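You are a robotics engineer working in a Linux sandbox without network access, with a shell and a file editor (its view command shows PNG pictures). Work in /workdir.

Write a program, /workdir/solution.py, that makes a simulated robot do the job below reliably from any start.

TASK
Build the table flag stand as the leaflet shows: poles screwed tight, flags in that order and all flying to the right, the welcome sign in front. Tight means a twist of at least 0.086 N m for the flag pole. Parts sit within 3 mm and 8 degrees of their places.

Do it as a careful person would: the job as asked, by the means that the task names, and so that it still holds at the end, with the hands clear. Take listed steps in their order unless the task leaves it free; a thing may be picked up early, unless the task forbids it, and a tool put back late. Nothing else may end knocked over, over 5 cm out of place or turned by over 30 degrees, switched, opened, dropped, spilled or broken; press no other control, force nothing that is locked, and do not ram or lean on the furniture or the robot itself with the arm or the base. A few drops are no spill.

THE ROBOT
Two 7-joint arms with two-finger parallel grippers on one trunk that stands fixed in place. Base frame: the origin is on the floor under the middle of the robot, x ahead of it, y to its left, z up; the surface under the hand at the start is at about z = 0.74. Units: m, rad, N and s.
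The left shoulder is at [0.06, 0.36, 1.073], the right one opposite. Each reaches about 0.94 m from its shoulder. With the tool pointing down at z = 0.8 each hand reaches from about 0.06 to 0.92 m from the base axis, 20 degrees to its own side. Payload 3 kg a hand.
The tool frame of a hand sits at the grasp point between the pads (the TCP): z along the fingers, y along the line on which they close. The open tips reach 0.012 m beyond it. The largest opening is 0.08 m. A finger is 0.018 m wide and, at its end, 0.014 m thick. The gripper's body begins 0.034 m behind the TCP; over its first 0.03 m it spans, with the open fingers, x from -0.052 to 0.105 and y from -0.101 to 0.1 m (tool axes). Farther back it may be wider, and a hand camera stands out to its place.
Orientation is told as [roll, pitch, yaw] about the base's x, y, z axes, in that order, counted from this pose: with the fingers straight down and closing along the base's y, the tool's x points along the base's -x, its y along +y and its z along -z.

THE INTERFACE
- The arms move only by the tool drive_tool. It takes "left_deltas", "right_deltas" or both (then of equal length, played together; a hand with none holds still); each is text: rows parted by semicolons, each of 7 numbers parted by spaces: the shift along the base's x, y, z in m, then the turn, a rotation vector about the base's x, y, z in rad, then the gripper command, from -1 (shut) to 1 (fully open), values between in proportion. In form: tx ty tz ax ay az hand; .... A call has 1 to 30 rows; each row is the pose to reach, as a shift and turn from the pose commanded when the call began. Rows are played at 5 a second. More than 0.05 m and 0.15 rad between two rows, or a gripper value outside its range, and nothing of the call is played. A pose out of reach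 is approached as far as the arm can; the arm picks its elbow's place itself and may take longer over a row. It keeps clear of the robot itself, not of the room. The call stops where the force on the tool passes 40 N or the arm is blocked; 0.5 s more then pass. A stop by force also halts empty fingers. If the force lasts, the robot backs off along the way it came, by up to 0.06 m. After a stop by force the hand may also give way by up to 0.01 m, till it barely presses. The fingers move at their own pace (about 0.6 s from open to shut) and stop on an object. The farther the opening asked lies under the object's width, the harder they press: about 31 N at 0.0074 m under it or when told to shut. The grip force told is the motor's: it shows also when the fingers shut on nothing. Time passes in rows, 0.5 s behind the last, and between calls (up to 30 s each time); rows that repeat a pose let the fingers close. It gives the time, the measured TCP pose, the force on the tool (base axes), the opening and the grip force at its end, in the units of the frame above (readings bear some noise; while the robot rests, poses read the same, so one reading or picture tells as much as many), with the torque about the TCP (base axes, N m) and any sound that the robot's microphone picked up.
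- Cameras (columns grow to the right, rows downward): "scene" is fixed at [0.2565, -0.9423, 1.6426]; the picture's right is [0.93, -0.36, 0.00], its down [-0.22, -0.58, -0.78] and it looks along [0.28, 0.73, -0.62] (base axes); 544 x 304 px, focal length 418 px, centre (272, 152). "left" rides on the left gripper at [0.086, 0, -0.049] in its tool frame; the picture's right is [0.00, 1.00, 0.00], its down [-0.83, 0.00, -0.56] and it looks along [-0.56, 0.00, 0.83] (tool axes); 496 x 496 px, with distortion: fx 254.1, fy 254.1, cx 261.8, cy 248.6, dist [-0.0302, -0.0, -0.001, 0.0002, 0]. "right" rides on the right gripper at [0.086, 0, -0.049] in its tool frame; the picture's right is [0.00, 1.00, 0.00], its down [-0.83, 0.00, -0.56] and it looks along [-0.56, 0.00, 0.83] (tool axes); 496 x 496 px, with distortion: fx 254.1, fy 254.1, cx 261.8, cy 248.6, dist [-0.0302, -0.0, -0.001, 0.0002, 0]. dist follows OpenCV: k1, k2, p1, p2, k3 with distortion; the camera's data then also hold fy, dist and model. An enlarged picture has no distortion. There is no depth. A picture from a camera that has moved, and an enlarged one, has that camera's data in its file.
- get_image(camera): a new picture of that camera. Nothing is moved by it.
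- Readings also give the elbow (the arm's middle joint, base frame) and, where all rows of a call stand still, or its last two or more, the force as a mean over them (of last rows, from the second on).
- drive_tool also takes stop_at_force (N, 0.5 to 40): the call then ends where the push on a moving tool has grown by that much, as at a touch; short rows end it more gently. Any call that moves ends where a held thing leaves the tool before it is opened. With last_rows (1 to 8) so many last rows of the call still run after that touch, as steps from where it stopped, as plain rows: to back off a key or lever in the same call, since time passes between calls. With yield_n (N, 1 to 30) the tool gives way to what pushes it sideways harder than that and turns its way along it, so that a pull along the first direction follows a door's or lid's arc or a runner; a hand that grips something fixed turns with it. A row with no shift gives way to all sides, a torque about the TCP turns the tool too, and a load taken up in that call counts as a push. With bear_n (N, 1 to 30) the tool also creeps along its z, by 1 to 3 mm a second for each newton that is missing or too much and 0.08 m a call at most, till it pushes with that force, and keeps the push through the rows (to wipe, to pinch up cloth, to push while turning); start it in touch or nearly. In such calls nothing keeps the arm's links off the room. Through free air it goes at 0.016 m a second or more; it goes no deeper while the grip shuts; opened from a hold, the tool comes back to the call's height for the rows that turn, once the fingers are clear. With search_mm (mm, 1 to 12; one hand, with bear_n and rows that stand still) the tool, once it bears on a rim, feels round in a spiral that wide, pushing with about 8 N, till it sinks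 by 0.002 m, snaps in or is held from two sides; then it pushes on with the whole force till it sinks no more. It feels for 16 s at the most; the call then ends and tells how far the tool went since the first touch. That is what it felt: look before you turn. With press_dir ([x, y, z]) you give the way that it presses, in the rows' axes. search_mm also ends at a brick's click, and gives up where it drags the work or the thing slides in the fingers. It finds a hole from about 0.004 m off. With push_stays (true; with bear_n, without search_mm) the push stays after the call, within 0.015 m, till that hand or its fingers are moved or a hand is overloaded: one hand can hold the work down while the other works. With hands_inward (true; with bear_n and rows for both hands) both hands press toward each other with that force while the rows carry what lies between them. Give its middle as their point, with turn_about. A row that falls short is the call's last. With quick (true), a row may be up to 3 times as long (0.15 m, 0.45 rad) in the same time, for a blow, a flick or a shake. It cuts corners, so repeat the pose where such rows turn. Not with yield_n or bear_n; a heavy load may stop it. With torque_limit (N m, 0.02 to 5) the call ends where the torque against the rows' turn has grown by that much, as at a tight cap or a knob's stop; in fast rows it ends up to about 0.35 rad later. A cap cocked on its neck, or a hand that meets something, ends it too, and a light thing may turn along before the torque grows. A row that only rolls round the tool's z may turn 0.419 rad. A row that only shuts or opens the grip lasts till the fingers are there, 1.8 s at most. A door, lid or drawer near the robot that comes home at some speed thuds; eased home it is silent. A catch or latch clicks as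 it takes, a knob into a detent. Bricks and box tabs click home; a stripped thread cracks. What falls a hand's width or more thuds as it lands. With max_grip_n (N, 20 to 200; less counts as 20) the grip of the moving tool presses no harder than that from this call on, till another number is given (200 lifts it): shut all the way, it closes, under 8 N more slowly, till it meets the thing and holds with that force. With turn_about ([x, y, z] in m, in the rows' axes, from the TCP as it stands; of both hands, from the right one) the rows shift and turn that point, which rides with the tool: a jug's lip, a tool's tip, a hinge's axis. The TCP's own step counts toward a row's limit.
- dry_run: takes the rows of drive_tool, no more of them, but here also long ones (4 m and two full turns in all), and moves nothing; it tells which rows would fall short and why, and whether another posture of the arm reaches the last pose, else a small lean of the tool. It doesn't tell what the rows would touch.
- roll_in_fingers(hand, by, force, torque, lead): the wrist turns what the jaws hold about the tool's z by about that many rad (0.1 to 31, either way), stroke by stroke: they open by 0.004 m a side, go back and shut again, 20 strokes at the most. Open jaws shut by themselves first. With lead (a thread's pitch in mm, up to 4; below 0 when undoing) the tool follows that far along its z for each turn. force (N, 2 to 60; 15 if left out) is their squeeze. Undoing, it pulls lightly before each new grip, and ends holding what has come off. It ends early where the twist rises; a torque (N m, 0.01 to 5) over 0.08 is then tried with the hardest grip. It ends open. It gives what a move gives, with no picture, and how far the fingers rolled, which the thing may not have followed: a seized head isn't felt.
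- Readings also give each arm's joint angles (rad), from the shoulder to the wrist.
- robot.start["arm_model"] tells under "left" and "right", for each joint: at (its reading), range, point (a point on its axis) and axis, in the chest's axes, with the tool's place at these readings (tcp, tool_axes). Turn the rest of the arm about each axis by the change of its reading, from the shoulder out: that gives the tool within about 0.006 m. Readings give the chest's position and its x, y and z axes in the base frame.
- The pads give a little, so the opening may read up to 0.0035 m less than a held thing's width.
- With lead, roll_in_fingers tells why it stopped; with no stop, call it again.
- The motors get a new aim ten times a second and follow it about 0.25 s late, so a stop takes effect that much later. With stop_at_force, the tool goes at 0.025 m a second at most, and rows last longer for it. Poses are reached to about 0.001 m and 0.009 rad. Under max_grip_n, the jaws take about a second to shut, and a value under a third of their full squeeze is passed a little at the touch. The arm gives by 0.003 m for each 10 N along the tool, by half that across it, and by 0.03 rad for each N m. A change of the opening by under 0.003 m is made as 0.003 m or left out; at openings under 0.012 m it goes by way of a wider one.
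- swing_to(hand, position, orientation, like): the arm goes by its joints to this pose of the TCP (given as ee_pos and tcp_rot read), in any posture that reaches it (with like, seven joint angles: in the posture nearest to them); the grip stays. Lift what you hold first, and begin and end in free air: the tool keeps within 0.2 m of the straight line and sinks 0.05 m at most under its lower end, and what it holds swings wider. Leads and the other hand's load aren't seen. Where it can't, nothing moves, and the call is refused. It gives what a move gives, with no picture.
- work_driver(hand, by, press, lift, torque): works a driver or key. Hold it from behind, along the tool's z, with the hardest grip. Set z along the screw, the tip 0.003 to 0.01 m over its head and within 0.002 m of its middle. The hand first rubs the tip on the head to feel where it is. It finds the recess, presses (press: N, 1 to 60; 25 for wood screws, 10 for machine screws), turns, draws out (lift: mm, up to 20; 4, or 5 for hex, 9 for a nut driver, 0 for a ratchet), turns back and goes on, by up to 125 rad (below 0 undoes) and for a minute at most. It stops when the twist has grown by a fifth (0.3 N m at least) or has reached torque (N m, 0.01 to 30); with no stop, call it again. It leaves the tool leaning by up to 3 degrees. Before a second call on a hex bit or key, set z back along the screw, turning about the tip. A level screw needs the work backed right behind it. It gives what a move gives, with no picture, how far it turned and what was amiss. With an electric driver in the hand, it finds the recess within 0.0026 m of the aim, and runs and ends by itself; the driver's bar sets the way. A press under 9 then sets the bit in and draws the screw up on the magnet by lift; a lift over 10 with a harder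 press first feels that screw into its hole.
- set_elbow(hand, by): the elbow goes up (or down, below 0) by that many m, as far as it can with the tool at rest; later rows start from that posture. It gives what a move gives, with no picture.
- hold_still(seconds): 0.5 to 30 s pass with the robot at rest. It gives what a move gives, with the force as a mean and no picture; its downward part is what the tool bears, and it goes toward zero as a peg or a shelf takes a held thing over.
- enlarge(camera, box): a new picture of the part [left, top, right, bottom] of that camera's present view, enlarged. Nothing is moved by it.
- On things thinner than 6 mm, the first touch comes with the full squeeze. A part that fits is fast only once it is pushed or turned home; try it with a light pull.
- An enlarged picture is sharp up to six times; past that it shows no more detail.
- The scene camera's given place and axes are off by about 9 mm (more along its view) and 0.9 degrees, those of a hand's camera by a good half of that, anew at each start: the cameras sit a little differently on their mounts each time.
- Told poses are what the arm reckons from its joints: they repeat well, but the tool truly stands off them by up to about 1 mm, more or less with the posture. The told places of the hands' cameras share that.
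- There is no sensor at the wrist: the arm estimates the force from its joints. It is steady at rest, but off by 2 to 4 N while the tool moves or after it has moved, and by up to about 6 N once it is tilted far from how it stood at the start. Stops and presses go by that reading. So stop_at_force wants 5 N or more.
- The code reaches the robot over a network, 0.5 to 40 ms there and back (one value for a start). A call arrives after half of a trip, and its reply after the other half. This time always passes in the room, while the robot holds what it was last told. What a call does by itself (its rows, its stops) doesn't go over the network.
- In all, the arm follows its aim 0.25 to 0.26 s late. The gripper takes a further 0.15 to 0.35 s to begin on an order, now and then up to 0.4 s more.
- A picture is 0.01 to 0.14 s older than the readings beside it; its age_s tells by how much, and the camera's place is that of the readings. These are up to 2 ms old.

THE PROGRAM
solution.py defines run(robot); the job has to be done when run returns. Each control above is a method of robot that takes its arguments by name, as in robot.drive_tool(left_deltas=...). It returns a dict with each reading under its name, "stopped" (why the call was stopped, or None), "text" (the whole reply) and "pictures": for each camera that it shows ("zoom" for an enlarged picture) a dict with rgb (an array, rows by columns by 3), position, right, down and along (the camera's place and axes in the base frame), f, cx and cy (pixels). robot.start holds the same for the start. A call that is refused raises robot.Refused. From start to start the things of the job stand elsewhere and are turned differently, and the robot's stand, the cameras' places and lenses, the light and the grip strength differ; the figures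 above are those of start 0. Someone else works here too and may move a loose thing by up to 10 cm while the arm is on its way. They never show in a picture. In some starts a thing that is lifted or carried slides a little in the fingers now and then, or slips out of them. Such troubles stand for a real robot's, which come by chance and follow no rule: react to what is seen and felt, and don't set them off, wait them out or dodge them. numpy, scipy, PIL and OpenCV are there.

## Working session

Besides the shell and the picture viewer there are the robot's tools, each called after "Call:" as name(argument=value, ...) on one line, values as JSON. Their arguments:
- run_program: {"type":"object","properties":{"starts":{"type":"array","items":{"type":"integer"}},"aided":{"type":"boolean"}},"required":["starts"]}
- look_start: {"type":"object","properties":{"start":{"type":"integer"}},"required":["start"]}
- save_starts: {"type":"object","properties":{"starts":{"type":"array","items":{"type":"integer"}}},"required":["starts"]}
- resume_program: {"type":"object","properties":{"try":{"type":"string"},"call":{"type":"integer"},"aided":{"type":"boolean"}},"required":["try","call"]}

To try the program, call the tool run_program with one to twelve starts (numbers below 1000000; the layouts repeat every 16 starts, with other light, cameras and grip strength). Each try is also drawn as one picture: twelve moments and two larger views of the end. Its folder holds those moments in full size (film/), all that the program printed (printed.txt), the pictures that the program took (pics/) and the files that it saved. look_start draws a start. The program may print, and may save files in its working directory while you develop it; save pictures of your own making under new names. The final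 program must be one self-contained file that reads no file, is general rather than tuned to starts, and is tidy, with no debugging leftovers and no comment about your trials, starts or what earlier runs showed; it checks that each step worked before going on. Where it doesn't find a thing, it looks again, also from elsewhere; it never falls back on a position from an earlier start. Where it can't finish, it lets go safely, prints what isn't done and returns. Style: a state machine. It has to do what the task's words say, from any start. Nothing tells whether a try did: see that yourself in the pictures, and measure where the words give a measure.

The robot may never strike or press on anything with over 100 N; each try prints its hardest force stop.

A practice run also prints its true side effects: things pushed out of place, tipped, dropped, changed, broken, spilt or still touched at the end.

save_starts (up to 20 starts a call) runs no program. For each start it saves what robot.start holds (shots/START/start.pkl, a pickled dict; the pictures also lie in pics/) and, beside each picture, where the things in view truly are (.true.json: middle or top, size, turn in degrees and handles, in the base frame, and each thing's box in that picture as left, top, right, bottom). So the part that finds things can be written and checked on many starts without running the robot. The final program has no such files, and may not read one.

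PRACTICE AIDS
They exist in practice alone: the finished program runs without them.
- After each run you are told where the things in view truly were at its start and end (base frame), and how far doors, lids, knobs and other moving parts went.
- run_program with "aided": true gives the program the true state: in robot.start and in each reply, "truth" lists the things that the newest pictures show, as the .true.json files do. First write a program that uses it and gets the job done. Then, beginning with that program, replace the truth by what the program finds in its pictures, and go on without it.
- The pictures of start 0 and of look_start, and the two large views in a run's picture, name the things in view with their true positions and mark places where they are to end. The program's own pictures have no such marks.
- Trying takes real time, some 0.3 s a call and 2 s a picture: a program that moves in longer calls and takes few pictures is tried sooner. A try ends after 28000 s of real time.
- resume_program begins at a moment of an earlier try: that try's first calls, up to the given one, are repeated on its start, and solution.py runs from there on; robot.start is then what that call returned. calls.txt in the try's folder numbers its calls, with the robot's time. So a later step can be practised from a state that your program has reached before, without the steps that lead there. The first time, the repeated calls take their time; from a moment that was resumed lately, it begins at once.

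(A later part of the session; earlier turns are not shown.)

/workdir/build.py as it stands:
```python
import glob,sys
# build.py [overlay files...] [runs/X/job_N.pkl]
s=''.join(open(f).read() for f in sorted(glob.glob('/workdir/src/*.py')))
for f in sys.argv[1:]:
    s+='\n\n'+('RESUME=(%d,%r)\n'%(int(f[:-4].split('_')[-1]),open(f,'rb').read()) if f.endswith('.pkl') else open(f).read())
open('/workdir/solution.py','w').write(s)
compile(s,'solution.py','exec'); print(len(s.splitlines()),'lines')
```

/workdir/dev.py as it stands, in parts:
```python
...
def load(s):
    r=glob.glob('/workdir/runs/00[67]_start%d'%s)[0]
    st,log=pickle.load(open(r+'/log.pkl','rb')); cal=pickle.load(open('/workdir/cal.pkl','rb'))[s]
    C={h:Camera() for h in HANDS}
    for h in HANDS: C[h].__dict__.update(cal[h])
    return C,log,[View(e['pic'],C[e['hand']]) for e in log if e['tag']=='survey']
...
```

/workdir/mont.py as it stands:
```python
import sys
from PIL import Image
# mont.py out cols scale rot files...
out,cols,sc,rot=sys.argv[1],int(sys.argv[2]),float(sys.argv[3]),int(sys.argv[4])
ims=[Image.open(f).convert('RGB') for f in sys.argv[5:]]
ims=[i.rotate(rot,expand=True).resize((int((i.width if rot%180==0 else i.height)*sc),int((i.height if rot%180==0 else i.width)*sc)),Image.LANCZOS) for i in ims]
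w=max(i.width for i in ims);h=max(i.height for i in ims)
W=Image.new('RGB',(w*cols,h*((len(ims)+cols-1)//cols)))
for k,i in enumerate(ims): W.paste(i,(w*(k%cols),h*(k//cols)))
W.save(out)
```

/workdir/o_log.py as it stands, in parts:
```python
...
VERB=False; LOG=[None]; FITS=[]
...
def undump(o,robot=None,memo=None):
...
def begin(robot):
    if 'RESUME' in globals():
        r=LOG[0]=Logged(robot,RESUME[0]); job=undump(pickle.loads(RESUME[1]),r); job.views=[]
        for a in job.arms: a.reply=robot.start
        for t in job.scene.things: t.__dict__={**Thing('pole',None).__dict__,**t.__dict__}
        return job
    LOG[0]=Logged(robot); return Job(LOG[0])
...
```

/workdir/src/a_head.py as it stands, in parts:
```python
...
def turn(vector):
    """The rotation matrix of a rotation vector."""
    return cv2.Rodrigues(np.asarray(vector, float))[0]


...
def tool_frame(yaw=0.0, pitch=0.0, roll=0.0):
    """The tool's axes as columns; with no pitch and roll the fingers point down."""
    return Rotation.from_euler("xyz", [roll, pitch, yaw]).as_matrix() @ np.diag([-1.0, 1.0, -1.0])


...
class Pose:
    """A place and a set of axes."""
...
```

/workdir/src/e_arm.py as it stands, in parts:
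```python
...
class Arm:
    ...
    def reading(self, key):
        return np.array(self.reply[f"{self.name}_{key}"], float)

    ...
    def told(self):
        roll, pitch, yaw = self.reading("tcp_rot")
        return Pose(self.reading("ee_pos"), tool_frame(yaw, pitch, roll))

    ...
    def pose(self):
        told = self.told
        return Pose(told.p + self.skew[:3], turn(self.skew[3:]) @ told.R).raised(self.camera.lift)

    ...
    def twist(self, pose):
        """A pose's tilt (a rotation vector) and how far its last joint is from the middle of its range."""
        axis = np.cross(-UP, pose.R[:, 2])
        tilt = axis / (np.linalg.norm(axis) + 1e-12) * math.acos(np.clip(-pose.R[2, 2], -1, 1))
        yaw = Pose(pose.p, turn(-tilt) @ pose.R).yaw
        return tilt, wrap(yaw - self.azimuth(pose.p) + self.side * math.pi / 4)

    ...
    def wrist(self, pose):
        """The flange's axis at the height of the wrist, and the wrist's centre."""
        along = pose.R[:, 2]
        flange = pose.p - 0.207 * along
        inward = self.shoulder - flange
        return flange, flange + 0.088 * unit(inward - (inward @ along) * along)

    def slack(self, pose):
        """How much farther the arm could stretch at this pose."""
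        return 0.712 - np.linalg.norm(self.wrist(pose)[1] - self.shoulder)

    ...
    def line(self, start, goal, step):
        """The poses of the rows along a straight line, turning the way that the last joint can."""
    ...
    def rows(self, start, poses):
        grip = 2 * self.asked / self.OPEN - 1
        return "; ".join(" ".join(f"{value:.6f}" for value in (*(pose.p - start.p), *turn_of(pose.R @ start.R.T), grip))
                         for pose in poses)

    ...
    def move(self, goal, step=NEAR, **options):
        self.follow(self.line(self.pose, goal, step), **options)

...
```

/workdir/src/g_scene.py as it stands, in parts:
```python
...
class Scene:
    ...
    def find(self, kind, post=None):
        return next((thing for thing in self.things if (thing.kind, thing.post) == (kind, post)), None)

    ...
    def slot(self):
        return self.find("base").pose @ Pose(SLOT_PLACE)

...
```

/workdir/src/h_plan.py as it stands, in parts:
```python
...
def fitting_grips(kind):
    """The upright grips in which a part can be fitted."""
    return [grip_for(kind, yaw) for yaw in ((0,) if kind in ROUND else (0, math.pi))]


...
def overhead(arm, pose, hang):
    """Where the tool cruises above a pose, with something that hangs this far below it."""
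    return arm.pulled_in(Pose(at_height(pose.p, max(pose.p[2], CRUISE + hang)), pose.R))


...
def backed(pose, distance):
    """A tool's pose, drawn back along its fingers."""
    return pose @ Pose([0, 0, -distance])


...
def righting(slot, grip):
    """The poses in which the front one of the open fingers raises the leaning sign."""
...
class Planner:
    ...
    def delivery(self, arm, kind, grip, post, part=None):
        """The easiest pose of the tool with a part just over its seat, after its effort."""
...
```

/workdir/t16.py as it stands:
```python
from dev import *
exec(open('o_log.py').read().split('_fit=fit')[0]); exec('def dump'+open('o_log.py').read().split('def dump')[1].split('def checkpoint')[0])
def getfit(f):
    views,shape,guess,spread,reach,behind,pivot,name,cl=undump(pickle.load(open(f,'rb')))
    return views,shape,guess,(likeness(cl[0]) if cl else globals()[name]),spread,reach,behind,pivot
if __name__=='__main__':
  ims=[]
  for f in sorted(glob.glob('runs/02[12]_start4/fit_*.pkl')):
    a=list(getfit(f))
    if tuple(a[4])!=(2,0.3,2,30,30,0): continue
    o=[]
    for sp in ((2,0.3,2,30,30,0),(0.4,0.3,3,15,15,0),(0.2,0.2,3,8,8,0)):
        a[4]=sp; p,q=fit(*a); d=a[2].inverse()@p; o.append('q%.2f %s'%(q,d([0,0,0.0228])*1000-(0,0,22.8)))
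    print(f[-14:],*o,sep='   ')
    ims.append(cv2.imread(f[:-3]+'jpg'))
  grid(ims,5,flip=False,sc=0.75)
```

```bash
cd /workdir && python mont.py v/a.png 3 0.9 0 runs/026_start4/snap_561_tabler.jpg runs/026_start4/snap_566_tablel.jpg runs/026_start4/snap_568_edge567.jpg && cat > t17.py <<'E'
from t16 import *
job=undump(pickle.load(open('runs/026_start4/job_575.pkl','rb')))
a=job.arms[0]; print(a.reply['left_joint angles'], a.pose.p, a.pose.yaw)
sc=job.scene; print(sc.slot.p, sc.slot.yaw)
for a in job.arms:
  for g in fitting_grips('sign'):
    c,lean=job.planner.delivery(a,'sign',g,SLOT_POST,job.load)
    b=backed(lean,0.06); o=overhead(a,b,0.06)
    print(a.name,round(g.yaw,2),c,b.p,o.p,a.twist(b),a.slack(b),a.slack(o),a.wrist(o))
E
python t17.py
```

```text
[-0.902, -1.278, 1.831, 2.321, 1.52, 1.187, -1.868] [0.38 0.   0.8 ] -1.8341666907285834
[0.48 0.06 0.77] -1.6406094968746698
left -0.0 1.0515600907149316 [0.41 0.07 0.84] [0.41 0.07 1.06] (array([-0.05, -0.73,  0.  ]), -0.16694055583476564) 0.41484530408914444 0.4175622026672966 (array([0.28, 0.08, 1.21]), array([0.23, 0.14, 1.17]))
left 3.14 inf [0.41 0.07 0.84] [0.41 0.07 1.06] (array([-0.05, -0.73,  0.  ]), 2.974652097755028) 0.41484530408914444 0.4175622026672966 (array([0.28, 0.08, 1.21]), array([0.23, 0.14, 1.17]))
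right -0.0 inf [0.41 0.07 0.84] [0.41 0.07 1.06] (array([-0.05, -0.73,  0.  ]), 2.9758918042183673) 0.2972727444497168 0.29121902809322053 (array([0.28, 0.08, 1.21]), array([0.24, 0.  , 1.19]))
right 3.14 1.051013031797592 [0.41 0.07 0.84] [0.41 0.07 1.06] (array([-0.05, -0.73,  0.  ]), -0.16570084937142537) 0.2972727444497168 0.29121902809322053 (array([0.28, 0.08, 1.21]), array([0.24, 0.  , 1.19]))
```

View /workdir/v/a.png

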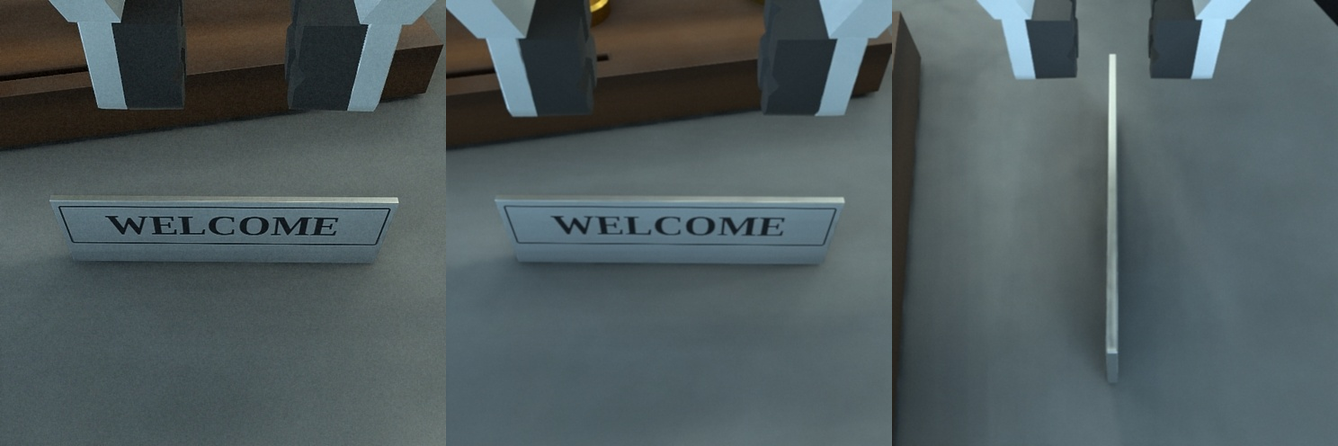

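View /workdir/runs/026_start4/film.png

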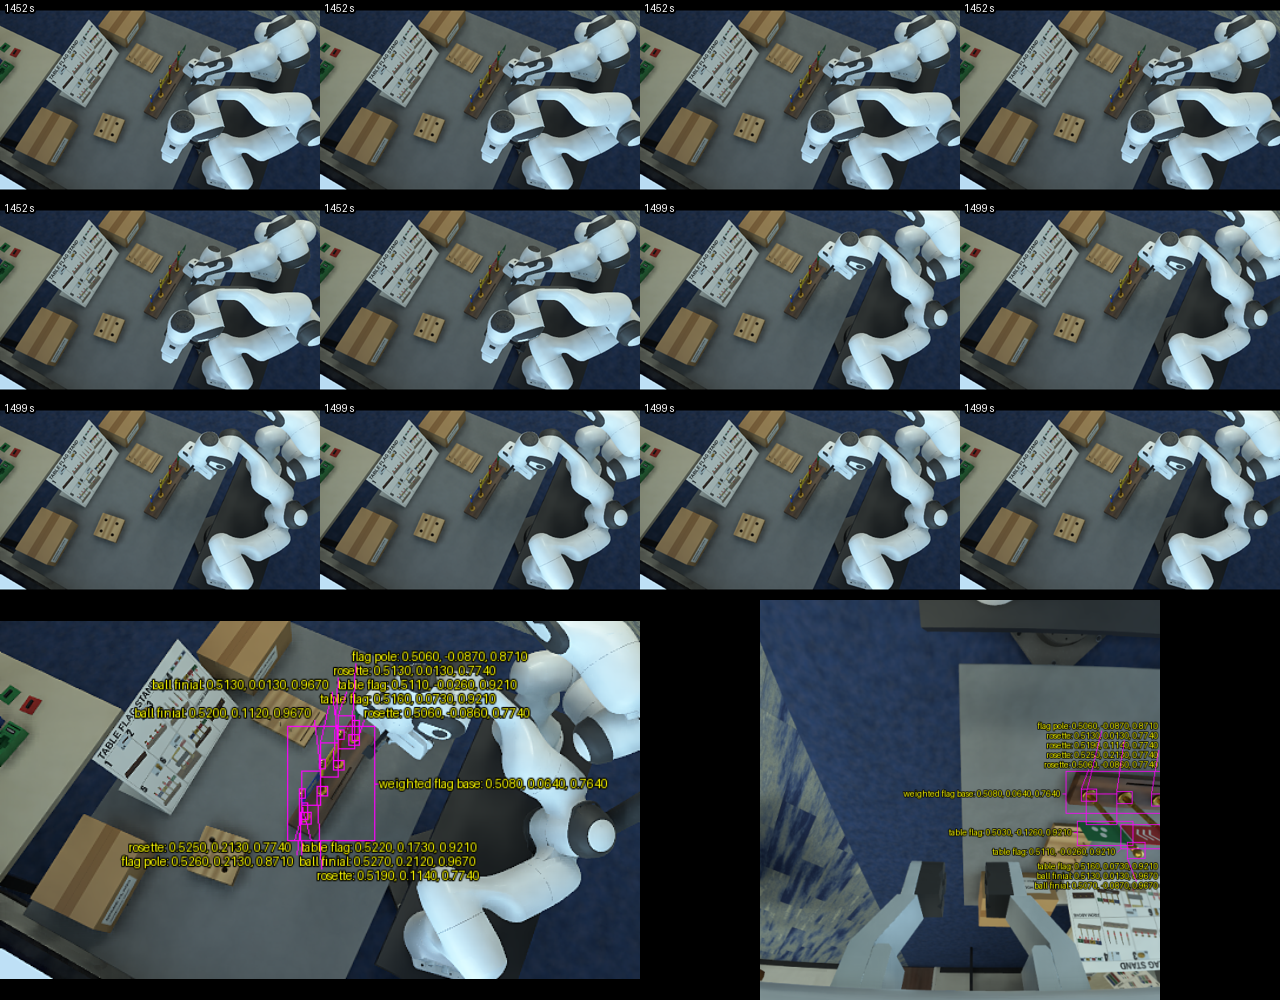

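```bash
cd /workdir && cat > o_x.py <<'E'
def run(robot):
    global VERB,job
    job=begin(robot); sc=job.scene; L,R=job.arms; sg=sc.find('sign')
    for a in job.arms:
      for g in fitting_grips('sign'):
        c,lean=job.planner.delivery(a,'sign',g,SLOT_POST,job.load)
        if c==math.inf: continue
        b=backed(lean,0.06); o=overhead(a,b,0.06)
        for nm,P in (('over',a.line(a.pose,overhead(a,a.pose,0.06),0.05)+a.line(overhead(a,a.pose,0.06),o,0.1)+a.line(o,b,0.06)+[lean]),('direct',a.line(a.pose,b,0.1)+[lean]+righting(sc.slot,g)[::9])):
            r=robot.dry_run(**{a.name+'_deltas':a.rows(a.pose,P[:30])})
            print(a.name,nm,len(P),r['text'][:700])
E
python build.py o_log.py o_x.py runs/026_start4/job_575.pkl
```

```text
1589 lines
```

Call:
resume_program(try="026_start4", call=575)

```text
start 4: the program ran to its end; ended at 1495 s after 4 calls; force stops 0; side effects: flag sign is still touched; picture: runs/027_start4/film.png
truly, at the start (base frame, m): weighted flag base middle [0.508, 0.063, 0.764], turned -94.0 degrees; rosette middle [0.769, 0.058, 0.744], turned 90.0 degrees; table flag middle [0.82, -0.078, 0.784], turned -94.0 degrees; ball finial middle [0.637, -0.221, 0.755], turned -29.0 degrees; rosette middle [0.64, 0.57, 0.744], turned -47.0 degrees; table flag middle [0.78, -0.075, 0.784], turned -94.0 degrees; ball finial middle [0.581, -0.193, 0.755], turned 134.0 degrees; rosette middle [0.534, 0.409, 0.744], turned 35.0 degrees; table flag middle [0.74, -0.073, 0.784], turned -94.0 degrees; ball finial middle [0.731, -0.234, 0.755], turned 157.0 degrees; rosette middle [0.386, 0.277, 0.744], turned 59.0 degrees; table flag middle [0.7, -0.07, 0.784], turned -94.0 degrees; ball finial middle [0.451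, -0.266, 0.755], turned 25.0 degrees; welcome sign middle [0.655, -0.073, 0.764], turned -94.0 degrees; flag pole middle [0.66, 0.457, 0.839], turned 98.0 degrees; flag pole middle [0.729, 0.466, 0.839], turned 98.0 degrees
truly, at the end (base frame, m): weighted flag base middle [0.508, 0.064, 0.764], turned -94.0 degrees; rosette middle [0.506, -0.086, 0.774], turned 120.0 degrees; table flag middle [0.522, 0.173, 0.921], turned -95.0 degrees; ball finial middle [0.52, 0.112, 0.967], turned 118.0 degrees; rosette middle [0.525, 0.213, 0.774], turned -47.0 degrees; table flag middle [0.516, 0.073, 0.921], turned -95.0 degrees; ball finial middle [0.527, 0.212, 0.967], turned -155.0 degrees; rosette middle [0.519, 0.114, 0.774], turned -25.0 degrees; table flag middle [0.511, -0.026, 0.921], turned -93.0 degrees; ball finial middle [0.513, 0.013, 0.967], turned 159.0 degrees; rosette middle [0.513, 0.013, 0.774], turned 53.0 degrees; table flag middle [0.503, -0.126, 0.921], turned -94.0 degrees; ball finial middle [0.507, -0.087, 0.967], turned 48.0 degrees; welcome sign middle [0.378, 0.001, 0.778], turned -105.0 degrees; flag pole middle [0.506, -0.087, 0.871], turned 22.0 degrees; flag pole middle [0.526, 0.213, 0.871], turned 54.0 degrees
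left over 19 left hand would fall short: row 8, 9, 10, 11, 12, 13, 14, 15, 16, 17, 18, 19 (row 8: the arm would meet the robot's body; short by 0.007 m and 0.07 rad; another posture of the arm reaches the last pose)
left direct 12 every row is in reach
right over 24 right hand would fall short: row 14, 15, 16, 17, 18, 19, 20, 21, 22, 23, 24 (row 14: the arm would meet the other arm; short by 0.008 m and 0.035 rad; no clear posture reaches the last pose from here)
right direct 22 right hand would fall short: row 8, 9, 10, 11, 12, 13, 14, 15, 16, 17, 18, 19, 20, 21, 22 (row 8: the arm would meet the other arm; short by 0.01 m and 0.035 rad; no clear posture reaches the last pose from here; it does with the tool turned by [-0.314, 0.017, -0.419] rad about the base axes)
```

```bash
cd /workdir && ls shots | sort -n | tr '\n' ' '; cat tr.py | head -30; python - <<'E'
import json,glob
for s in range(16):
    T={}
    for f in glob.glob('shots/%d/**/*.true.json'%s,recursive=True):
        d=json.load(open(f))
        d=d if isinstance(d,list) else d.get('things',d)
        for t in d: T.setdefault(t['name'],t)
    print(s,[(k[:8],T[k].get('centre'),T[k].get('yaw')) for k in T if 'base' in k or 'sign' in k])
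E
```

```text
0 1 2 3 4 5 6 7 8 9 10 11 12 13 14 15 import json,pickle,sys
def things(s):
    T={}
    for c in ['scene','left','right']:
        for t in json.load(open(f'shots/{s}/pics/000_{c}.true.json'))['things']:
            T[(t['name'],tuple(t['centre']))]=t
    return [T[k] for k in sorted(T)]
if __name__=='__main__':
  for s in range(16):
    d=pickle.load(open(f'shots/{s}/start.pkl','rb'))
    print('==',s,d['left_ee_pos'],d['right_ee_pos'],d['left_tcp_rot'],d['right_tcp_rot'],d['chest position'])
    by={}
    for t in things(s): by.setdefault(t['name'],[]).append(t)
    for n,l in by.items():
        print('  ',n,set(tuple(t['size']) for t in l),' '.join('(%.3f %.3f %.3f|%d)'%(*t['centre'],t['yaw']) for t in l))
0 [('weighted', [0.588, 0.048, 0.764], -87.0), ('welcome ', [0.729, -0.104, 0.764], -98.0)]
1 [('weighted', [0.615, 0.15, 0.764], -90.0), ('welcome ', [0.677, -0.161, 0.764], -89.0)]
2 [('weighted', [0.565, 0.05, 0.764], -90.0), ('welcome ', [0.511, -0.252, 0.764], -94.0)]
3 [('weighted', [0.565, 0.05, 0.764], -90.0), ('welcome ', [0.66, -0.206, 0.764], -92.0)]
4 [('weighted', [0.508, 0.063, 0.764], -94.0), ('welcome ', [0.655, -0.073, 0.764], -94.0)]
5 [('weighted', [0.529, 0.207, 0.764], -99.0), ('welcome ', [0.653, 0.001, 0.764], -81.0)]
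6 [('weighted', [0.615, 0.2, 0.764], -90.0), ('welcome ', [0.695, -0.07, 0.764], -90.0)]
7 [('weighted', [0.623, 0.214, 0.764], -89.0), ('welcome ', [0.693, -0.074, 0.764], -88.0)]
8 [('weighted', [0.565, 0.1, 0.764], -90.0), ('welcome ', [0.656, -0.168, 0.764], -92.0)]
9 [('weighted', [0.648, 0.109, 0.764], -85.0), ('welcome ', [0.635, -0.187, 0.764], -89.0)]
10 [('weighted', [0.423, -0.127, 0.764], 101.0), ('welcome ', [0.647, -0.248, 0.764], -92.0)]
11 [('weighted', [0.56, 0.063, 0.764], -89.0), ('welcome ', [0.657, -0.24, 0.764], -89.0)]
12 [('weighted', [0.491, 0.195, 0.764], 67.0), ('welcome ', [0.654, -0.106, 0.764], -90.0)]
13 [('weighted', [0.618, 0.259, 0.764], -93.0), ('welcome ', [0.653, -0.02, 0.764], -93.0)]
14 [('weighted', [0.517, 0.092, 0.764], -21.0), ('welcome ', [0.608, -0.129, 0.764], -91.0)]
15 [('weighted', [0.565, -0.05, 0.764], -90.0), ('welcome ', [0.657, -0.31, 0.764], -87.0)]
```

```bash
cd /workdir && cat > t17.py <<'E'
from t16 import *
for f in sorted(glob.glob('runs/*/job_*.pkl'),key=lambda f:f[-7:]):
    job=undump(pickle.load(open(f,'rb')))
    for a in job.arms:
        r=a.reply
        if a.name+'_elbow' in r and abs(r[a.name+'_ee_pos'][0]-0.3)>0.01 or f[-7:-4] in('068','528'): print(f[5:8],f[-7:-4],a.name[0],np.array(r[a.name+'_ee_pos']),np.array(r[a.name+'_tcp_rot']),'elbow',np.array(r[a.name+'_elbow']),np.array(r[a.name+'_joint angles']))
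E
python t17.py
```

```text
009 068 l [0.3  0.4  1.18] [-0.  0.  0.] elbow [-0.15  0.26  1.3 ] [-0.39 -1.04  0.14  2.6   0.12  1.58 -0.32]
009 068 r [ 0.3  -0.4   1.18] [-0.    0.    0.01] elbow [-0.07 -0.13  1.26] [ 2.22  1.19 -2.71  2.58  0.4   1.7  -0.71]
011 146 l [0.53 0.21 0.83] [ 0.    0.   -1.04] elbow [0.23 0.37 1.35] [-0.33  0.34  0.58  2.42 -0.41  0.48 -0.44]
011 163 l [ 0.51 -0.09  0.96] [-0.    0.01 -1.57] elbow [0.26 0.29 1.32] [ 0.04  0.53  0.85  1.84 -0.47  1.   -0.48]
011 164 l [ 0.51 -0.09  0.96] [-0.    0.01 -1.57] elbow [0.27 0.29 1.32] [ 0.04  0.53  0.85  1.84 -0.48  0.99 -0.48]
019 180 l [ 0.45 -0.06  0.88] [ 0.   -1.09 -0.52] elbow [0.36 0.47 1.13] [-0.61  1.31  1.31  2.48 -2.8   1.19  1.8 ]
019 216 l [0.55 0.06 0.88] [ 0.01 -1.1  -2.23] elbow [0.33 0.45 1.23] [-0.55  0.92  0.94  1.89  0.36  1.09 -2.14]
019 248 l [0.49 0.17 0.88] [ 0.01 -1.1  -1.02] elbow [0.18 0.34 1.38] [ 0.13  0.12  0.13  2.65  2.19  0.84 -2.81]
019 279 l [0.5  0.27 0.88] [ 0.01 -1.11 -1.1 ] elbow [0.18 0.36 1.37] [ 0.15  0.13 -0.21  2.64  1.78  1.02 -2.73]
019 302 r [ 0.51 -0.09  1.03] [0.   0.01 1.5 ] elbow [ 0.09 -0.27  1.39] [ 2.25  0.19 -1.73  2.2   0.22  0.99 -1.11]
019 323 r [0.51 0.01 1.  ] [-0.01  0.01  1.51] elbow [ 0.12 -0.2   1.35] [ 1.68  0.37 -1.06  2.01  0.38  0.98 -1.08]
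021 340 r [0.52 0.11 1.  ] [0.01 0.01 1.5 ] elbow [ 0.13 -0.15  1.31] [ 1.51  0.57 -0.86  1.68  0.47  1.12 -0.99]
021 351 r [ 0.78 -0.08  0.87] [ 0.   -0.19  0.01] elbow [ 0.28 -0.14  1.18] [ 0.99  1.08 -0.89  1.34  0.87  0.93 -0.02]
021 366 r [ 0.36 -0.02  0.85] [ 0.01 -0.26  0.79] elbow [-0.07 -0.13  1.27] [ 2.39  0.84 -1.33  2.56  1.57  0.7  -0.96]
021 391 l [0.53 0.21 1.  ] [-0.01  0.01 -1.64] elbow [0.11 0.33 1.39] [-0.25 -0.09  0.56  2.36  0.05  0.86 -1.37]
021 414 r [ 0.51 -0.09  1.02] [-0.   -0.    1.51] elbow [ 0.09 -0.26  1.38] [ 2.16  0.25 -1.66  2.21  0.3   0.97 -1.18]
022 464 r [ 0.38 -0.    0.82] [-0.01  0.24  2.63] elbow [ 0.03 -0.13  1.3 ] [ 2.    0.62 -0.97  2.44  0.69  0.42 -2.14]
022 487 l [0.52 0.11 1.02] [ 0.01 -0.03 -1.11] elbow [0.12 0.31 1.39] [-0.59 -0.06  1.08  2.24  0.09  0.9  -0.68]
022 508 r [0.38 0.   0.82] [0.01 0.61 2.36] elbow [-0.07 -0.09  1.21] [ 2.28  1.03 -1.15  2.33  0.59  0.69 -1.65]
022 528 l [0.53 0.21 1.02] [ 0.   -0.03 -1.12] elbow [0.09 0.3  1.39] [-0.64 -0.2   0.92  2.34  0.23  0.91 -0.99]
022 528 r [ 0.3  -0.4   1.18] [-0.  0.  0.] elbow [-0.04 -0.1   1.24] [ 2.08  1.25 -2.66  2.57  0.46  1.76 -0.81]Traceback (most recent call last):
  File "/workdir/t17.py", line 3, in <module>
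    job=undump(pickle.load(open(f,'rb')))
               ~~~~~~~~~~~^^^^^^^^^^^^^^
EOFError: Ran out of input
```

```bash
cd /workdir && cat > o_x.py <<'E'
def run(robot):
    global VERB,job
    job=begin(robot); sc=job.scene; L,R=job.arms; sg=sc.find('sign'); a=L
    c,lean=job.planner.delivery(a,'sign',job.grip,SLOT_POST,job.load)
    b=backed(lean,0.06); o=overhead(a,b,0.06)
    def dry(nm):
        P=a.line(a.pose,overhead(a,a.pose,0.06),0.05)+a.line(overhead(a,a.pose,0.06),o,0.1)+a.line(o,b,0.06)+[lean]
        r=robot.dry_run(**{a.name+'_deltas':a.rows(a.pose,P[:30])})
        print(nm,a.reading('elbow'),a.reading('joint angles'),a.pose.p,r['text'][:300])
    dry('now')
    a.move(overhead(a,a.pose,0.06),0.025); dry('up')
    a.reply=robot.set_elbow(hand='left',by=0.3); print(a.reply['text'][:200],a.reply['clock']); dry('elbow')
    a.move(o,0.04); dry('o')
    a.move(b,0.025); dry('b')
E
python build.py o_log.py o_x.py runs/026_start4/job_575.pkl
```

```text
1592 lines
```

Call:
resume_program(try="026_start4", call=575)

```text
start 4: the program crashed; ended at 1500 s after 6 calls; force stops 0; side effects: flag sign is still touched; picture: runs/028_start4/film.png
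truly, at the start (base frame, m): weighted flag base middle [0.508, 0.063, 0.764], turned -94.0 degrees; rosette middle [0.769, 0.058, 0.744], turned 90.0 degrees; table flag middle [0.82, -0.078, 0.784], turned -94.0 degrees; ball finial middle [0.637, -0.221, 0.755], turned -29.0 degrees; rosette middle [0.64, 0.57, 0.744], turned -47.0 degrees; table flag middle [0.78, -0.075, 0.784], turned -94.0 degrees; ball finial middle [0.581, -0.193, 0.755], turned 134.0 degrees; rosette middle [0.534, 0.409, 0.744], turned 35.0 degrees; table flag middle [0.74, -0.073, 0.784], turned -94.0 degrees; ball finial middle [0.731, -0.234, 0.755], turned 157.0 degrees; rosette middle [0.386, 0.277, 0.744], turned 59.0 degrees; table flag middle [0.7, -0.07, 0.784], turned -94.0 degrees; ball finial middle [0.451, -0.266, 0.755], turned 25.0 degrees; welcome sign middle [0.655, -0.073, 0.764], turned -94.0 degrees; flag pole middle [0.66, 0.457, 0.839], turned 98.0 degrees; flag pole middle [0.729, 0.466, 0.839], turned 98.0 degrees
truly, at the end (base frame, m): weighted flag base middle [0.508, 0.064, 0.764], turned -94.0 degrees; rosette middle [0.506, -0.086, 0.774], turned 120.0 degrees; table flag middle [0.522, 0.173, 0.921], turned -95.0 degrees; ball finial middle [0.52, 0.112, 0.967], turned 118.0 degrees; rosette middle [0.525, 0.213, 0.774], turned -47.0 degrees; table flag middle [0.516, 0.073, 0.921], turned -95.0 degrees; ball finial middle [0.527, 0.212, 0.967], turned -155.0 degrees; rosette middle [0.519, 0.114, 0.774], turned -25.0 degrees; table flag middle [0.511, -0.026, 0.921], turned -93.0 degrees; ball finial middle [0.513, 0.013, 0.967], turned 159.0 degrees; rosette middle [0.513, 0.013, 0.774], turned 53.0 degrees; table flag middle [0.503, -0.126, 0.921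], turned -94.0 degrees; ball finial middle [0.507, -0.087, 0.967], turned 48.0 degrees; welcome sign middle [0.386, 0.011, 1.043], turned -103.0 degrees; flag pole middle [0.506, -0.087, 0.871], turned 22.0 degrees; flag pole middle [0.526, 0.213, 0.871], turned 54.0 degrees
now [-0.07  0.07  1.14] [-0.9  -1.28  1.83  2.32  1.52  1.19 -1.87] [0.38 0.   0.8 ] left hand would fall short: row 8, 9, 10, 11, 12, 13, 14, 15, 16, 17, 18, 19 (row 8: the arm would meet the robot's body; short by 0.007 m and 0.07 rad; another posture of the arm reaches the last pose)
up [-0.06  0.06  1.09] [-0.98 -1.62  1.1   2.19  1.33  1.99 -1.89] [0.38 0.   1.06] left hand would fall short: row 3, 4, 5, 6, 7, 8, 9, 10, 11, 12, 13, 14 (row 3: the arm would meet the robot's body; short by 0.007 m and 0.07 rad; another posture of the arm reaches the last pose)
clock: 1499.0
left_ee_pos: [0.3791, 0.0019, 1.0604]
left_tcp_rot: [0.0, 0.0, -1.833]
left_contact_force: [0.0, -1.8, -1.8]
left_wrist_torque: [0.05, -0.02, 0.08]
left_opening: 0.0023
left_grasp_force: 1499.0
elbow [-0.06  0.06  1.09] [-0.98 -1.62  1.1   2.19  1.33  1.99 -1.89] [0.38 0.   1.06] left hand would fall short: row 3, 4, 5, 6, 7, 8, 9, 10, 11, 12, 13, 14 (row 3: the arm would meet the robot's body; short by 0.007 m and 0.07 rad; another posture of the arm reaches the last pose)
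Traceback (most recent call last):
  File "solution.py", line 1588, in run
    a.move(o,0.04); dry('o')
    ~~~~~~^^^^^^^^
  File "solution.py", line 686, in move
    self.follow(self.line(self.pose, goal, step), **options)
    ~~~~~~~~~~~^^^^^^^^^^^^^^^^^^^^^^^^^^^^^^^^^^^^^^^^^^^^^
  File "solution.py", line 683, in follow
    raise Trouble(f"the {self.name} arm did not arrive ({stop or 'it fell short'})")
<run_path>.Trouble: the left arm did not arrive (it fell short)
```

```bash
cd /workdir && cat > o_x.py <<'E'
def run(robot):
    global VERB,job
    job=begin(robot); L,R=job.arms
    def show(a,nm): print('%-8s'%nm,a.name[0],a.pose.p,'elbow',a.reading('elbow'),a.reading('joint angles'))
    def go(a,p,nm):
        try: a.move(p,0.04)
        except Trouble as e: print(e)
        show(a,nm)
    P=lambda a:Pose([0.33,0.62*a.side,1.08],tool_frame())
    for a in job.arms: go(a,P(a),'park')
    for a in job.arms:
        s=a.side
        for k in range(2):
            go(a,Pose([0.38,0,1.06],tool_frame(-1.83*s)),'over')
            go(a,Pose([0.38,0,0.85],tool_frame(-1.83*s)),'low')
            go(a,Pose([0.38,0,1.06],tool_frame(-1.83*s)),'over')
            go(a,Pose([0.41,0.07,1.06],turn([0,-0.73,0])@tool_frame(-1.64*s)),'lean')
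            go(a,Pose([0.41,0.07,0.86],turn([0,-0.73,0])@tool_frame(-1.64*s)),'leanlow')
            go(a,Pose([0.41,0.07,1.06],turn([0,-0.73,0])@tool_frame(-1.64*s)),'lean')
            go(a,Pose([0.7,-0.1*s,1.1],tool_frame(1.0*s)),'far')
            go(a,Pose([0.4,0.1*s,1.17],tool_frame(0)),'near')
            go(a,P(a),'park')
        a.reply=robot.set_elbow(hand=a.name,by=0.2); show(a,'elbow'); print(a.reply['text'][-250:])
        a.reply=robot.swing_to(hand=a.name,position=list(a.told.p),orientation=[0,0,0],like=[-0.78*s,-0.2,0,2.5,0,0.9,-0.78*s]); show(a,'swing'); print(a.reply['clock'])
E
python build.py o_log.py o_x.py
```

```text
1599 lines
```

Call:
run_program(starts=[4])

```text
start 4: the program ran to its end; ended at 122 s after 50 calls; force stops 0; side effects: none; picture: runs/029_start4/film.png
truly, at the start (base frame, m): weighted flag base middle [0.508, 0.063, 0.764], turned -94.0 degrees; rosette middle [0.769, 0.058, 0.744], turned 90.0 degrees; table flag middle [0.82, -0.078, 0.784], turned -94.0 degrees; ball finial middle [0.637, -0.221, 0.755], turned -29.0 degrees; rosette middle [0.64, 0.57, 0.744], turned -47.0 degrees; table flag middle [0.78, -0.075, 0.784], turned -94.0 degrees; ball finial middle [0.581, -0.193, 0.755], turned 134.0 degrees; rosette middle [0.534, 0.409, 0.744], turned 35.0 degrees; table flag middle [0.74, -0.073, 0.784], turned -94.0 degrees; ball finial middle [0.731, -0.234, 0.755], turned 157.0 degrees; rosette middle [0.386, 0.277, 0.744], turned 59.0 degrees; table flag middle [0.7, -0.07, 0.784], turned -94.0 degrees; ball finial middle [0.451, -0.266, 0.755], turned 25.0 degrees; welcome sign middle [0.655, -0.073, 0.764], turned -94.0 degrees; flag pole middle [0.66, 0.457, 0.839], turned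 98.0 degrees; flag pole middle [0.729, 0.466, 0.839], turned 98.0 degrees
truly, at the end (base frame, m): weighted flag base middle [0.508, 0.063, 0.764], turned -94.0 degrees; rosette middle [0.769, 0.058, 0.744], turned 90.0 degrees; table flag middle [0.82, -0.078, 0.784], turned -94.0 degrees; ball finial middle [0.637, -0.221, 0.755], turned -29.0 degrees; rosette middle [0.64, 0.57, 0.744], turned -47.0 degrees; table flag middle [0.78, -0.075, 0.784], turned -94.0 degrees; ball finial middle [0.581, -0.193, 0.755], turned 134.0 degrees; rosette middle [0.534, 0.409, 0.744], turned 35.0 degrees; table flag middle [0.74, -0.073, 0.784], turned -94.0 degrees; ball finial middle [0.731, -0.234, 0.755], turned 157.0 degrees; rosette middle [0.386, 0.277, 0.744], turned 59.0 degrees; table flag middle [0.7, -0.07, 0.784], turned -94.0 degrees; ball finial middle [0.451, -0.266, 0.755], turned 25.0 degrees; welcome sign middle [0.655, -0.073, 0.764], turned -94.0 degrees; flag pole middle [0.66, 0.457, 0.839], turned 98.0 degrees; flag pole middle [0.729, 0.466, 0.839], turned 98.0 degrees
.0, 0.0, -0.0001], [0.0, 1.0, 0.0001], [0.0001, -0.0001, 1.0]]
swing    l [0.33 0.62 1.08] elbow [-0.01  0.3   1.39] [-0.75 -0.55 -0.02  2.59 -0.01  1.1  -0.76]
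64.0
over     r [0.38 0.   1.06] elbow [ 0.08 -0.34  1.4 ] [ 0.81 -0.18  0.03  2.3   0.01  1.02 -1.  ]
low      r [0.38 0.   0.85] elbow [ 0.16 -0.25  1.36] [ 0.79  0.22  0.05  2.46 -0.03  0.46 -0.97]
over     r [ 0.38 -0.    1.06] elbow [ 0.07 -0.34  1.4 ] [ 0.76 -0.19  0.08  2.31  0.02  1.02 -1.  ]
lean     r [0.41 0.07 1.06] elbow [ 0.08 -0.31  1.4 ] [ 0.65 -0.09  0.34  2.33 -0.97  0.71  0.06]
leanlow  r [0.41 0.07 0.86] elbow [ 0.18 -0.22  1.34] [ 0.74  0.35  0.23  2.28 -1.54  0.65  0.66]
lean     r [0.41 0.07 1.06] elbow [ 0.08 -0.31  1.4 ] [ 0.7  -0.09  0.29  2.33 -0.96  0.71  0.05]
the right arm did not arrive (it fell short)
far      r [0.69 0.1  1.1 ] elbow [ 0.31 -0.18  1.18] [ 0.62  0.97  0.06  0.5  -0.07  1.64  1.51]
near     r [ 0.4  -0.1   1.17] elbow [ 0.01 -0.39  1.4 ] [ 0.58 -0.42  0.07  2.25  0.03  1.31  0.64]
park     r [ 0.33 -0.62  1.08] elbow [-0.12 -0.45  1.33] [ 0.15 -0.8  -0.79  2.55 -0.56  1.26 -0.28]
over     r [0.38 0.   1.06] elbow [ 0.09 -0.36  1.4 ] [ 1.19 -0.19 -0.33  2.31 -0.08  1.02 -0.93]
low      r [ 0.38 -0.    0.85] elbow [ 0.14 -0.23  1.36] [ 1.2   0.23 -0.34  2.46  0.17  0.47 -1.11]
over     r [ 0.38 -0.    1.06] elbow [ 0.09 -0.36  1.4 ] [ 1.18 -0.2  -0.33  2.31 -0.07  1.02 -0.94]
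lean     r [0.41 0.07 1.06] elbow [ 0.09 -0.31  1.39] [ 1.08 -0.08 -0.07  2.32 -1.    0.74  0.07]
leanlow  r [0.41 0.07 0.86] elbow [ 0.15 -0.2   1.34] [ 1.13  0.34 -0.18  2.29 -1.46  0.53  0.66]
lean     r [0.41 0.07 1.06] elbow [ 0.09 -0.32  1.4 ] [ 1.1  -0.09 -0.1   2.32 -1.    0.74  0.07]
the right arm did not arrive (it fell short)
far      r [0.69 0.1  1.1 ] elbow [ 0.32 -0.17  1.16] [ 0.7   1.06 -0.27  0.36  0.22  1.71  1.48]
near     r [ 0.4  -0.1   1.17] elbow [ 0.04 -0.42  1.39] [ 0.96 -0.43 -0.26  2.24 -0.11  1.32  0.75]
park     r [ 0.33 -0.62  1.08] elbow [-0.14 -0.53  1.27] [ 0.43 -1.05 -0.95  2.52 -0.8   1.46 -0.08]
elbow    r [ 0.33 -0.62  1.08] elbow [-0.06 -0.35  1.38] [-0.33 -0.59 -0.4   2.58 -0.24  1.13 -0.56]
398, 2.576, -0.243, 1.131, -0.56]
right_elbow: [-0.0579, -0.353, 1.3769]
right hand out of reach, approached as far as the arm can: row 1
chest position: [0.0, -0.0, 1.073]
chest axes: [[1.0, 0.0001, 0.0], [-0.0001, 1.0, -0.0001], [0.0, 0.0001, 1.0]]
swing    r [ 0.33 -0.62  1.08] elbow [-0.13 -0.5   1.3 ] [ 0.33 -0.95 -0.91  2.53 -0.71  1.38 -0.15]
121.6
```

```bash
cd /workdir && head -32 runs/029_start4/printed.txt | cut -c1-200
```

```text
park     l [0.33 0.62 1.08] elbow [-0.06  0.36  1.38] [-0.3  -0.6  -0.42  2.57 -0.26  1.14 -0.55]
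park     r [ 0.33 -0.62  1.08] elbow [-0.08 -0.38  1.37] [-0.14 -0.65 -0.56  2.57 -0.35  1.17 -0.46]
over     l [ 0.38 -0.    1.06] elbow [0.07 0.33 1.4 ] [ 0.64 -0.18  0.2   2.3   0.04  1.02 -1.02]
low      l [0.38 0.   0.85] elbow [0.17 0.26 1.36] [ 0.63  0.22  0.2   2.46 -0.1   0.46 -0.91]
over     l [0.38 0.   1.06] elbow [0.07 0.33 1.4 ] [ 0.6  -0.19  0.23  2.31  0.06  1.02 -1.03]
lean     l [0.41 0.07 1.06] elbow [-0.03  0.34  1.39] [ 0.25 -0.5   0.5   2.73 -0.72  0.39 -0.27]
leanlow  l [0.41 0.07 0.86] elbow [0.19 0.33 1.37] [-0.34  0.25  1.07  2.61 -1.92  0.68  0.78]
lean     l [0.41 0.07 1.06] elbow [-0.04  0.34  1.39] [ 0.24 -0.5   0.51  2.73 -0.68  0.39 -0.3 ]
the left arm did not arrive (it fell short)
far      l [ 0.69 -0.09  1.1 ] elbow [0.31 0.18 1.18] [ 0.52  0.99  0.36  0.49 -0.32  1.67  1.59]
near     l [0.4  0.1  1.17] elbow [-0.02  0.34  1.39] [ 0.16 -0.46  0.41  2.24  0.18  1.33  0.49]
park     l [0.33 0.62 1.08] elbow [-0.07  0.37  1.37] [-0.22 -0.62 -0.49  2.57 -0.31  1.15 -0.5 ]
over     l [ 0.38 -0.    1.06] elbow [0.07 0.34 1.4 ] [ 0.72 -0.18  0.12  2.31  0.03  1.02 -1.  ]
low      l [0.38 0.   0.85] elbow [0.17 0.26 1.36] [ 0.7   0.22  0.13  2.46 -0.06  0.47 -0.95]
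over     l [0.38 0.   1.06] elbow [0.07 0.34 1.4 ] [ 0.68 -0.19  0.16  2.31  0.04  1.01 -1.02]
lean     l [0.41 0.07 1.06] elbow [-0.02  0.36  1.39] [ 0.36 -0.47  0.39  2.71 -0.81  0.43 -0.2 ]
leanlow  l [0.41 0.07 0.86] elbow [0.17 0.3  1.37] [ 0.03  0.16  0.7   2.6  -1.9   0.58  0.83]
lean     l [0.41 0.07 1.06] elbow [-0.03  0.35  1.39] [ 0.34 -0.48  0.41  2.72 -0.77  0.42 -0.24]
the left arm did not arrive (it fell short)
far      l [ 0.69 -0.09  1.1 ] elbow [0.31 0.18 1.18] [ 0.56  0.98  0.24  0.49 -0.22  1.65  1.57]
near     l [0.4  0.1  1.17] elbow [-0.01  0.35  1.39] [ 0.3  -0.44  0.3   2.24  0.13  1.32  0.54]
park     l [0.33 0.62 1.08] elbow [-0.09  0.4   1.36] [-0.08 -0.67 -0.61  2.56 -0.4   1.19 -0.42]
elbow    l [0.33 0.62 1.08] elbow [-0.05  0.35  1.38] [-0.34 -0.59 -0.38  2.58 -0.24  1.13 -0.56]
ght_grasp_force: 0.1
right_joint angles: [-0.147, -0.648, -0.557, 2.571, -0.354, 1.164, -0.463]
right_elbow: [-0.0791, -0.3829, 1.367]
chest position: [0.0, -0.0002, 1.073]
chest axes: [[1.0, 0.0, -0.0001], [0.0, 1.0, 0.0001], [0.0001, -0.0001, 1.0]]
swing    l [0.33 0.62 1.08] elbow [-0.01  0.3   1.39] [-0.75 -0.55 -0.02  2.59 -0.01  1.1  -0.76]
64.0
over     r [0.38 0.   1.06] elbow [ 0.08 -0.34  1.4 ] [ 0.81 -0.18  0.03  2.3   0.01  1.02 -1.  ]
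low      r [0.38 0.   0.85] elbow [ 0.16 -0.25  1.36] [ 0.79  0.22  0.05  2.46 -0.03  0.46 -0.97]
```

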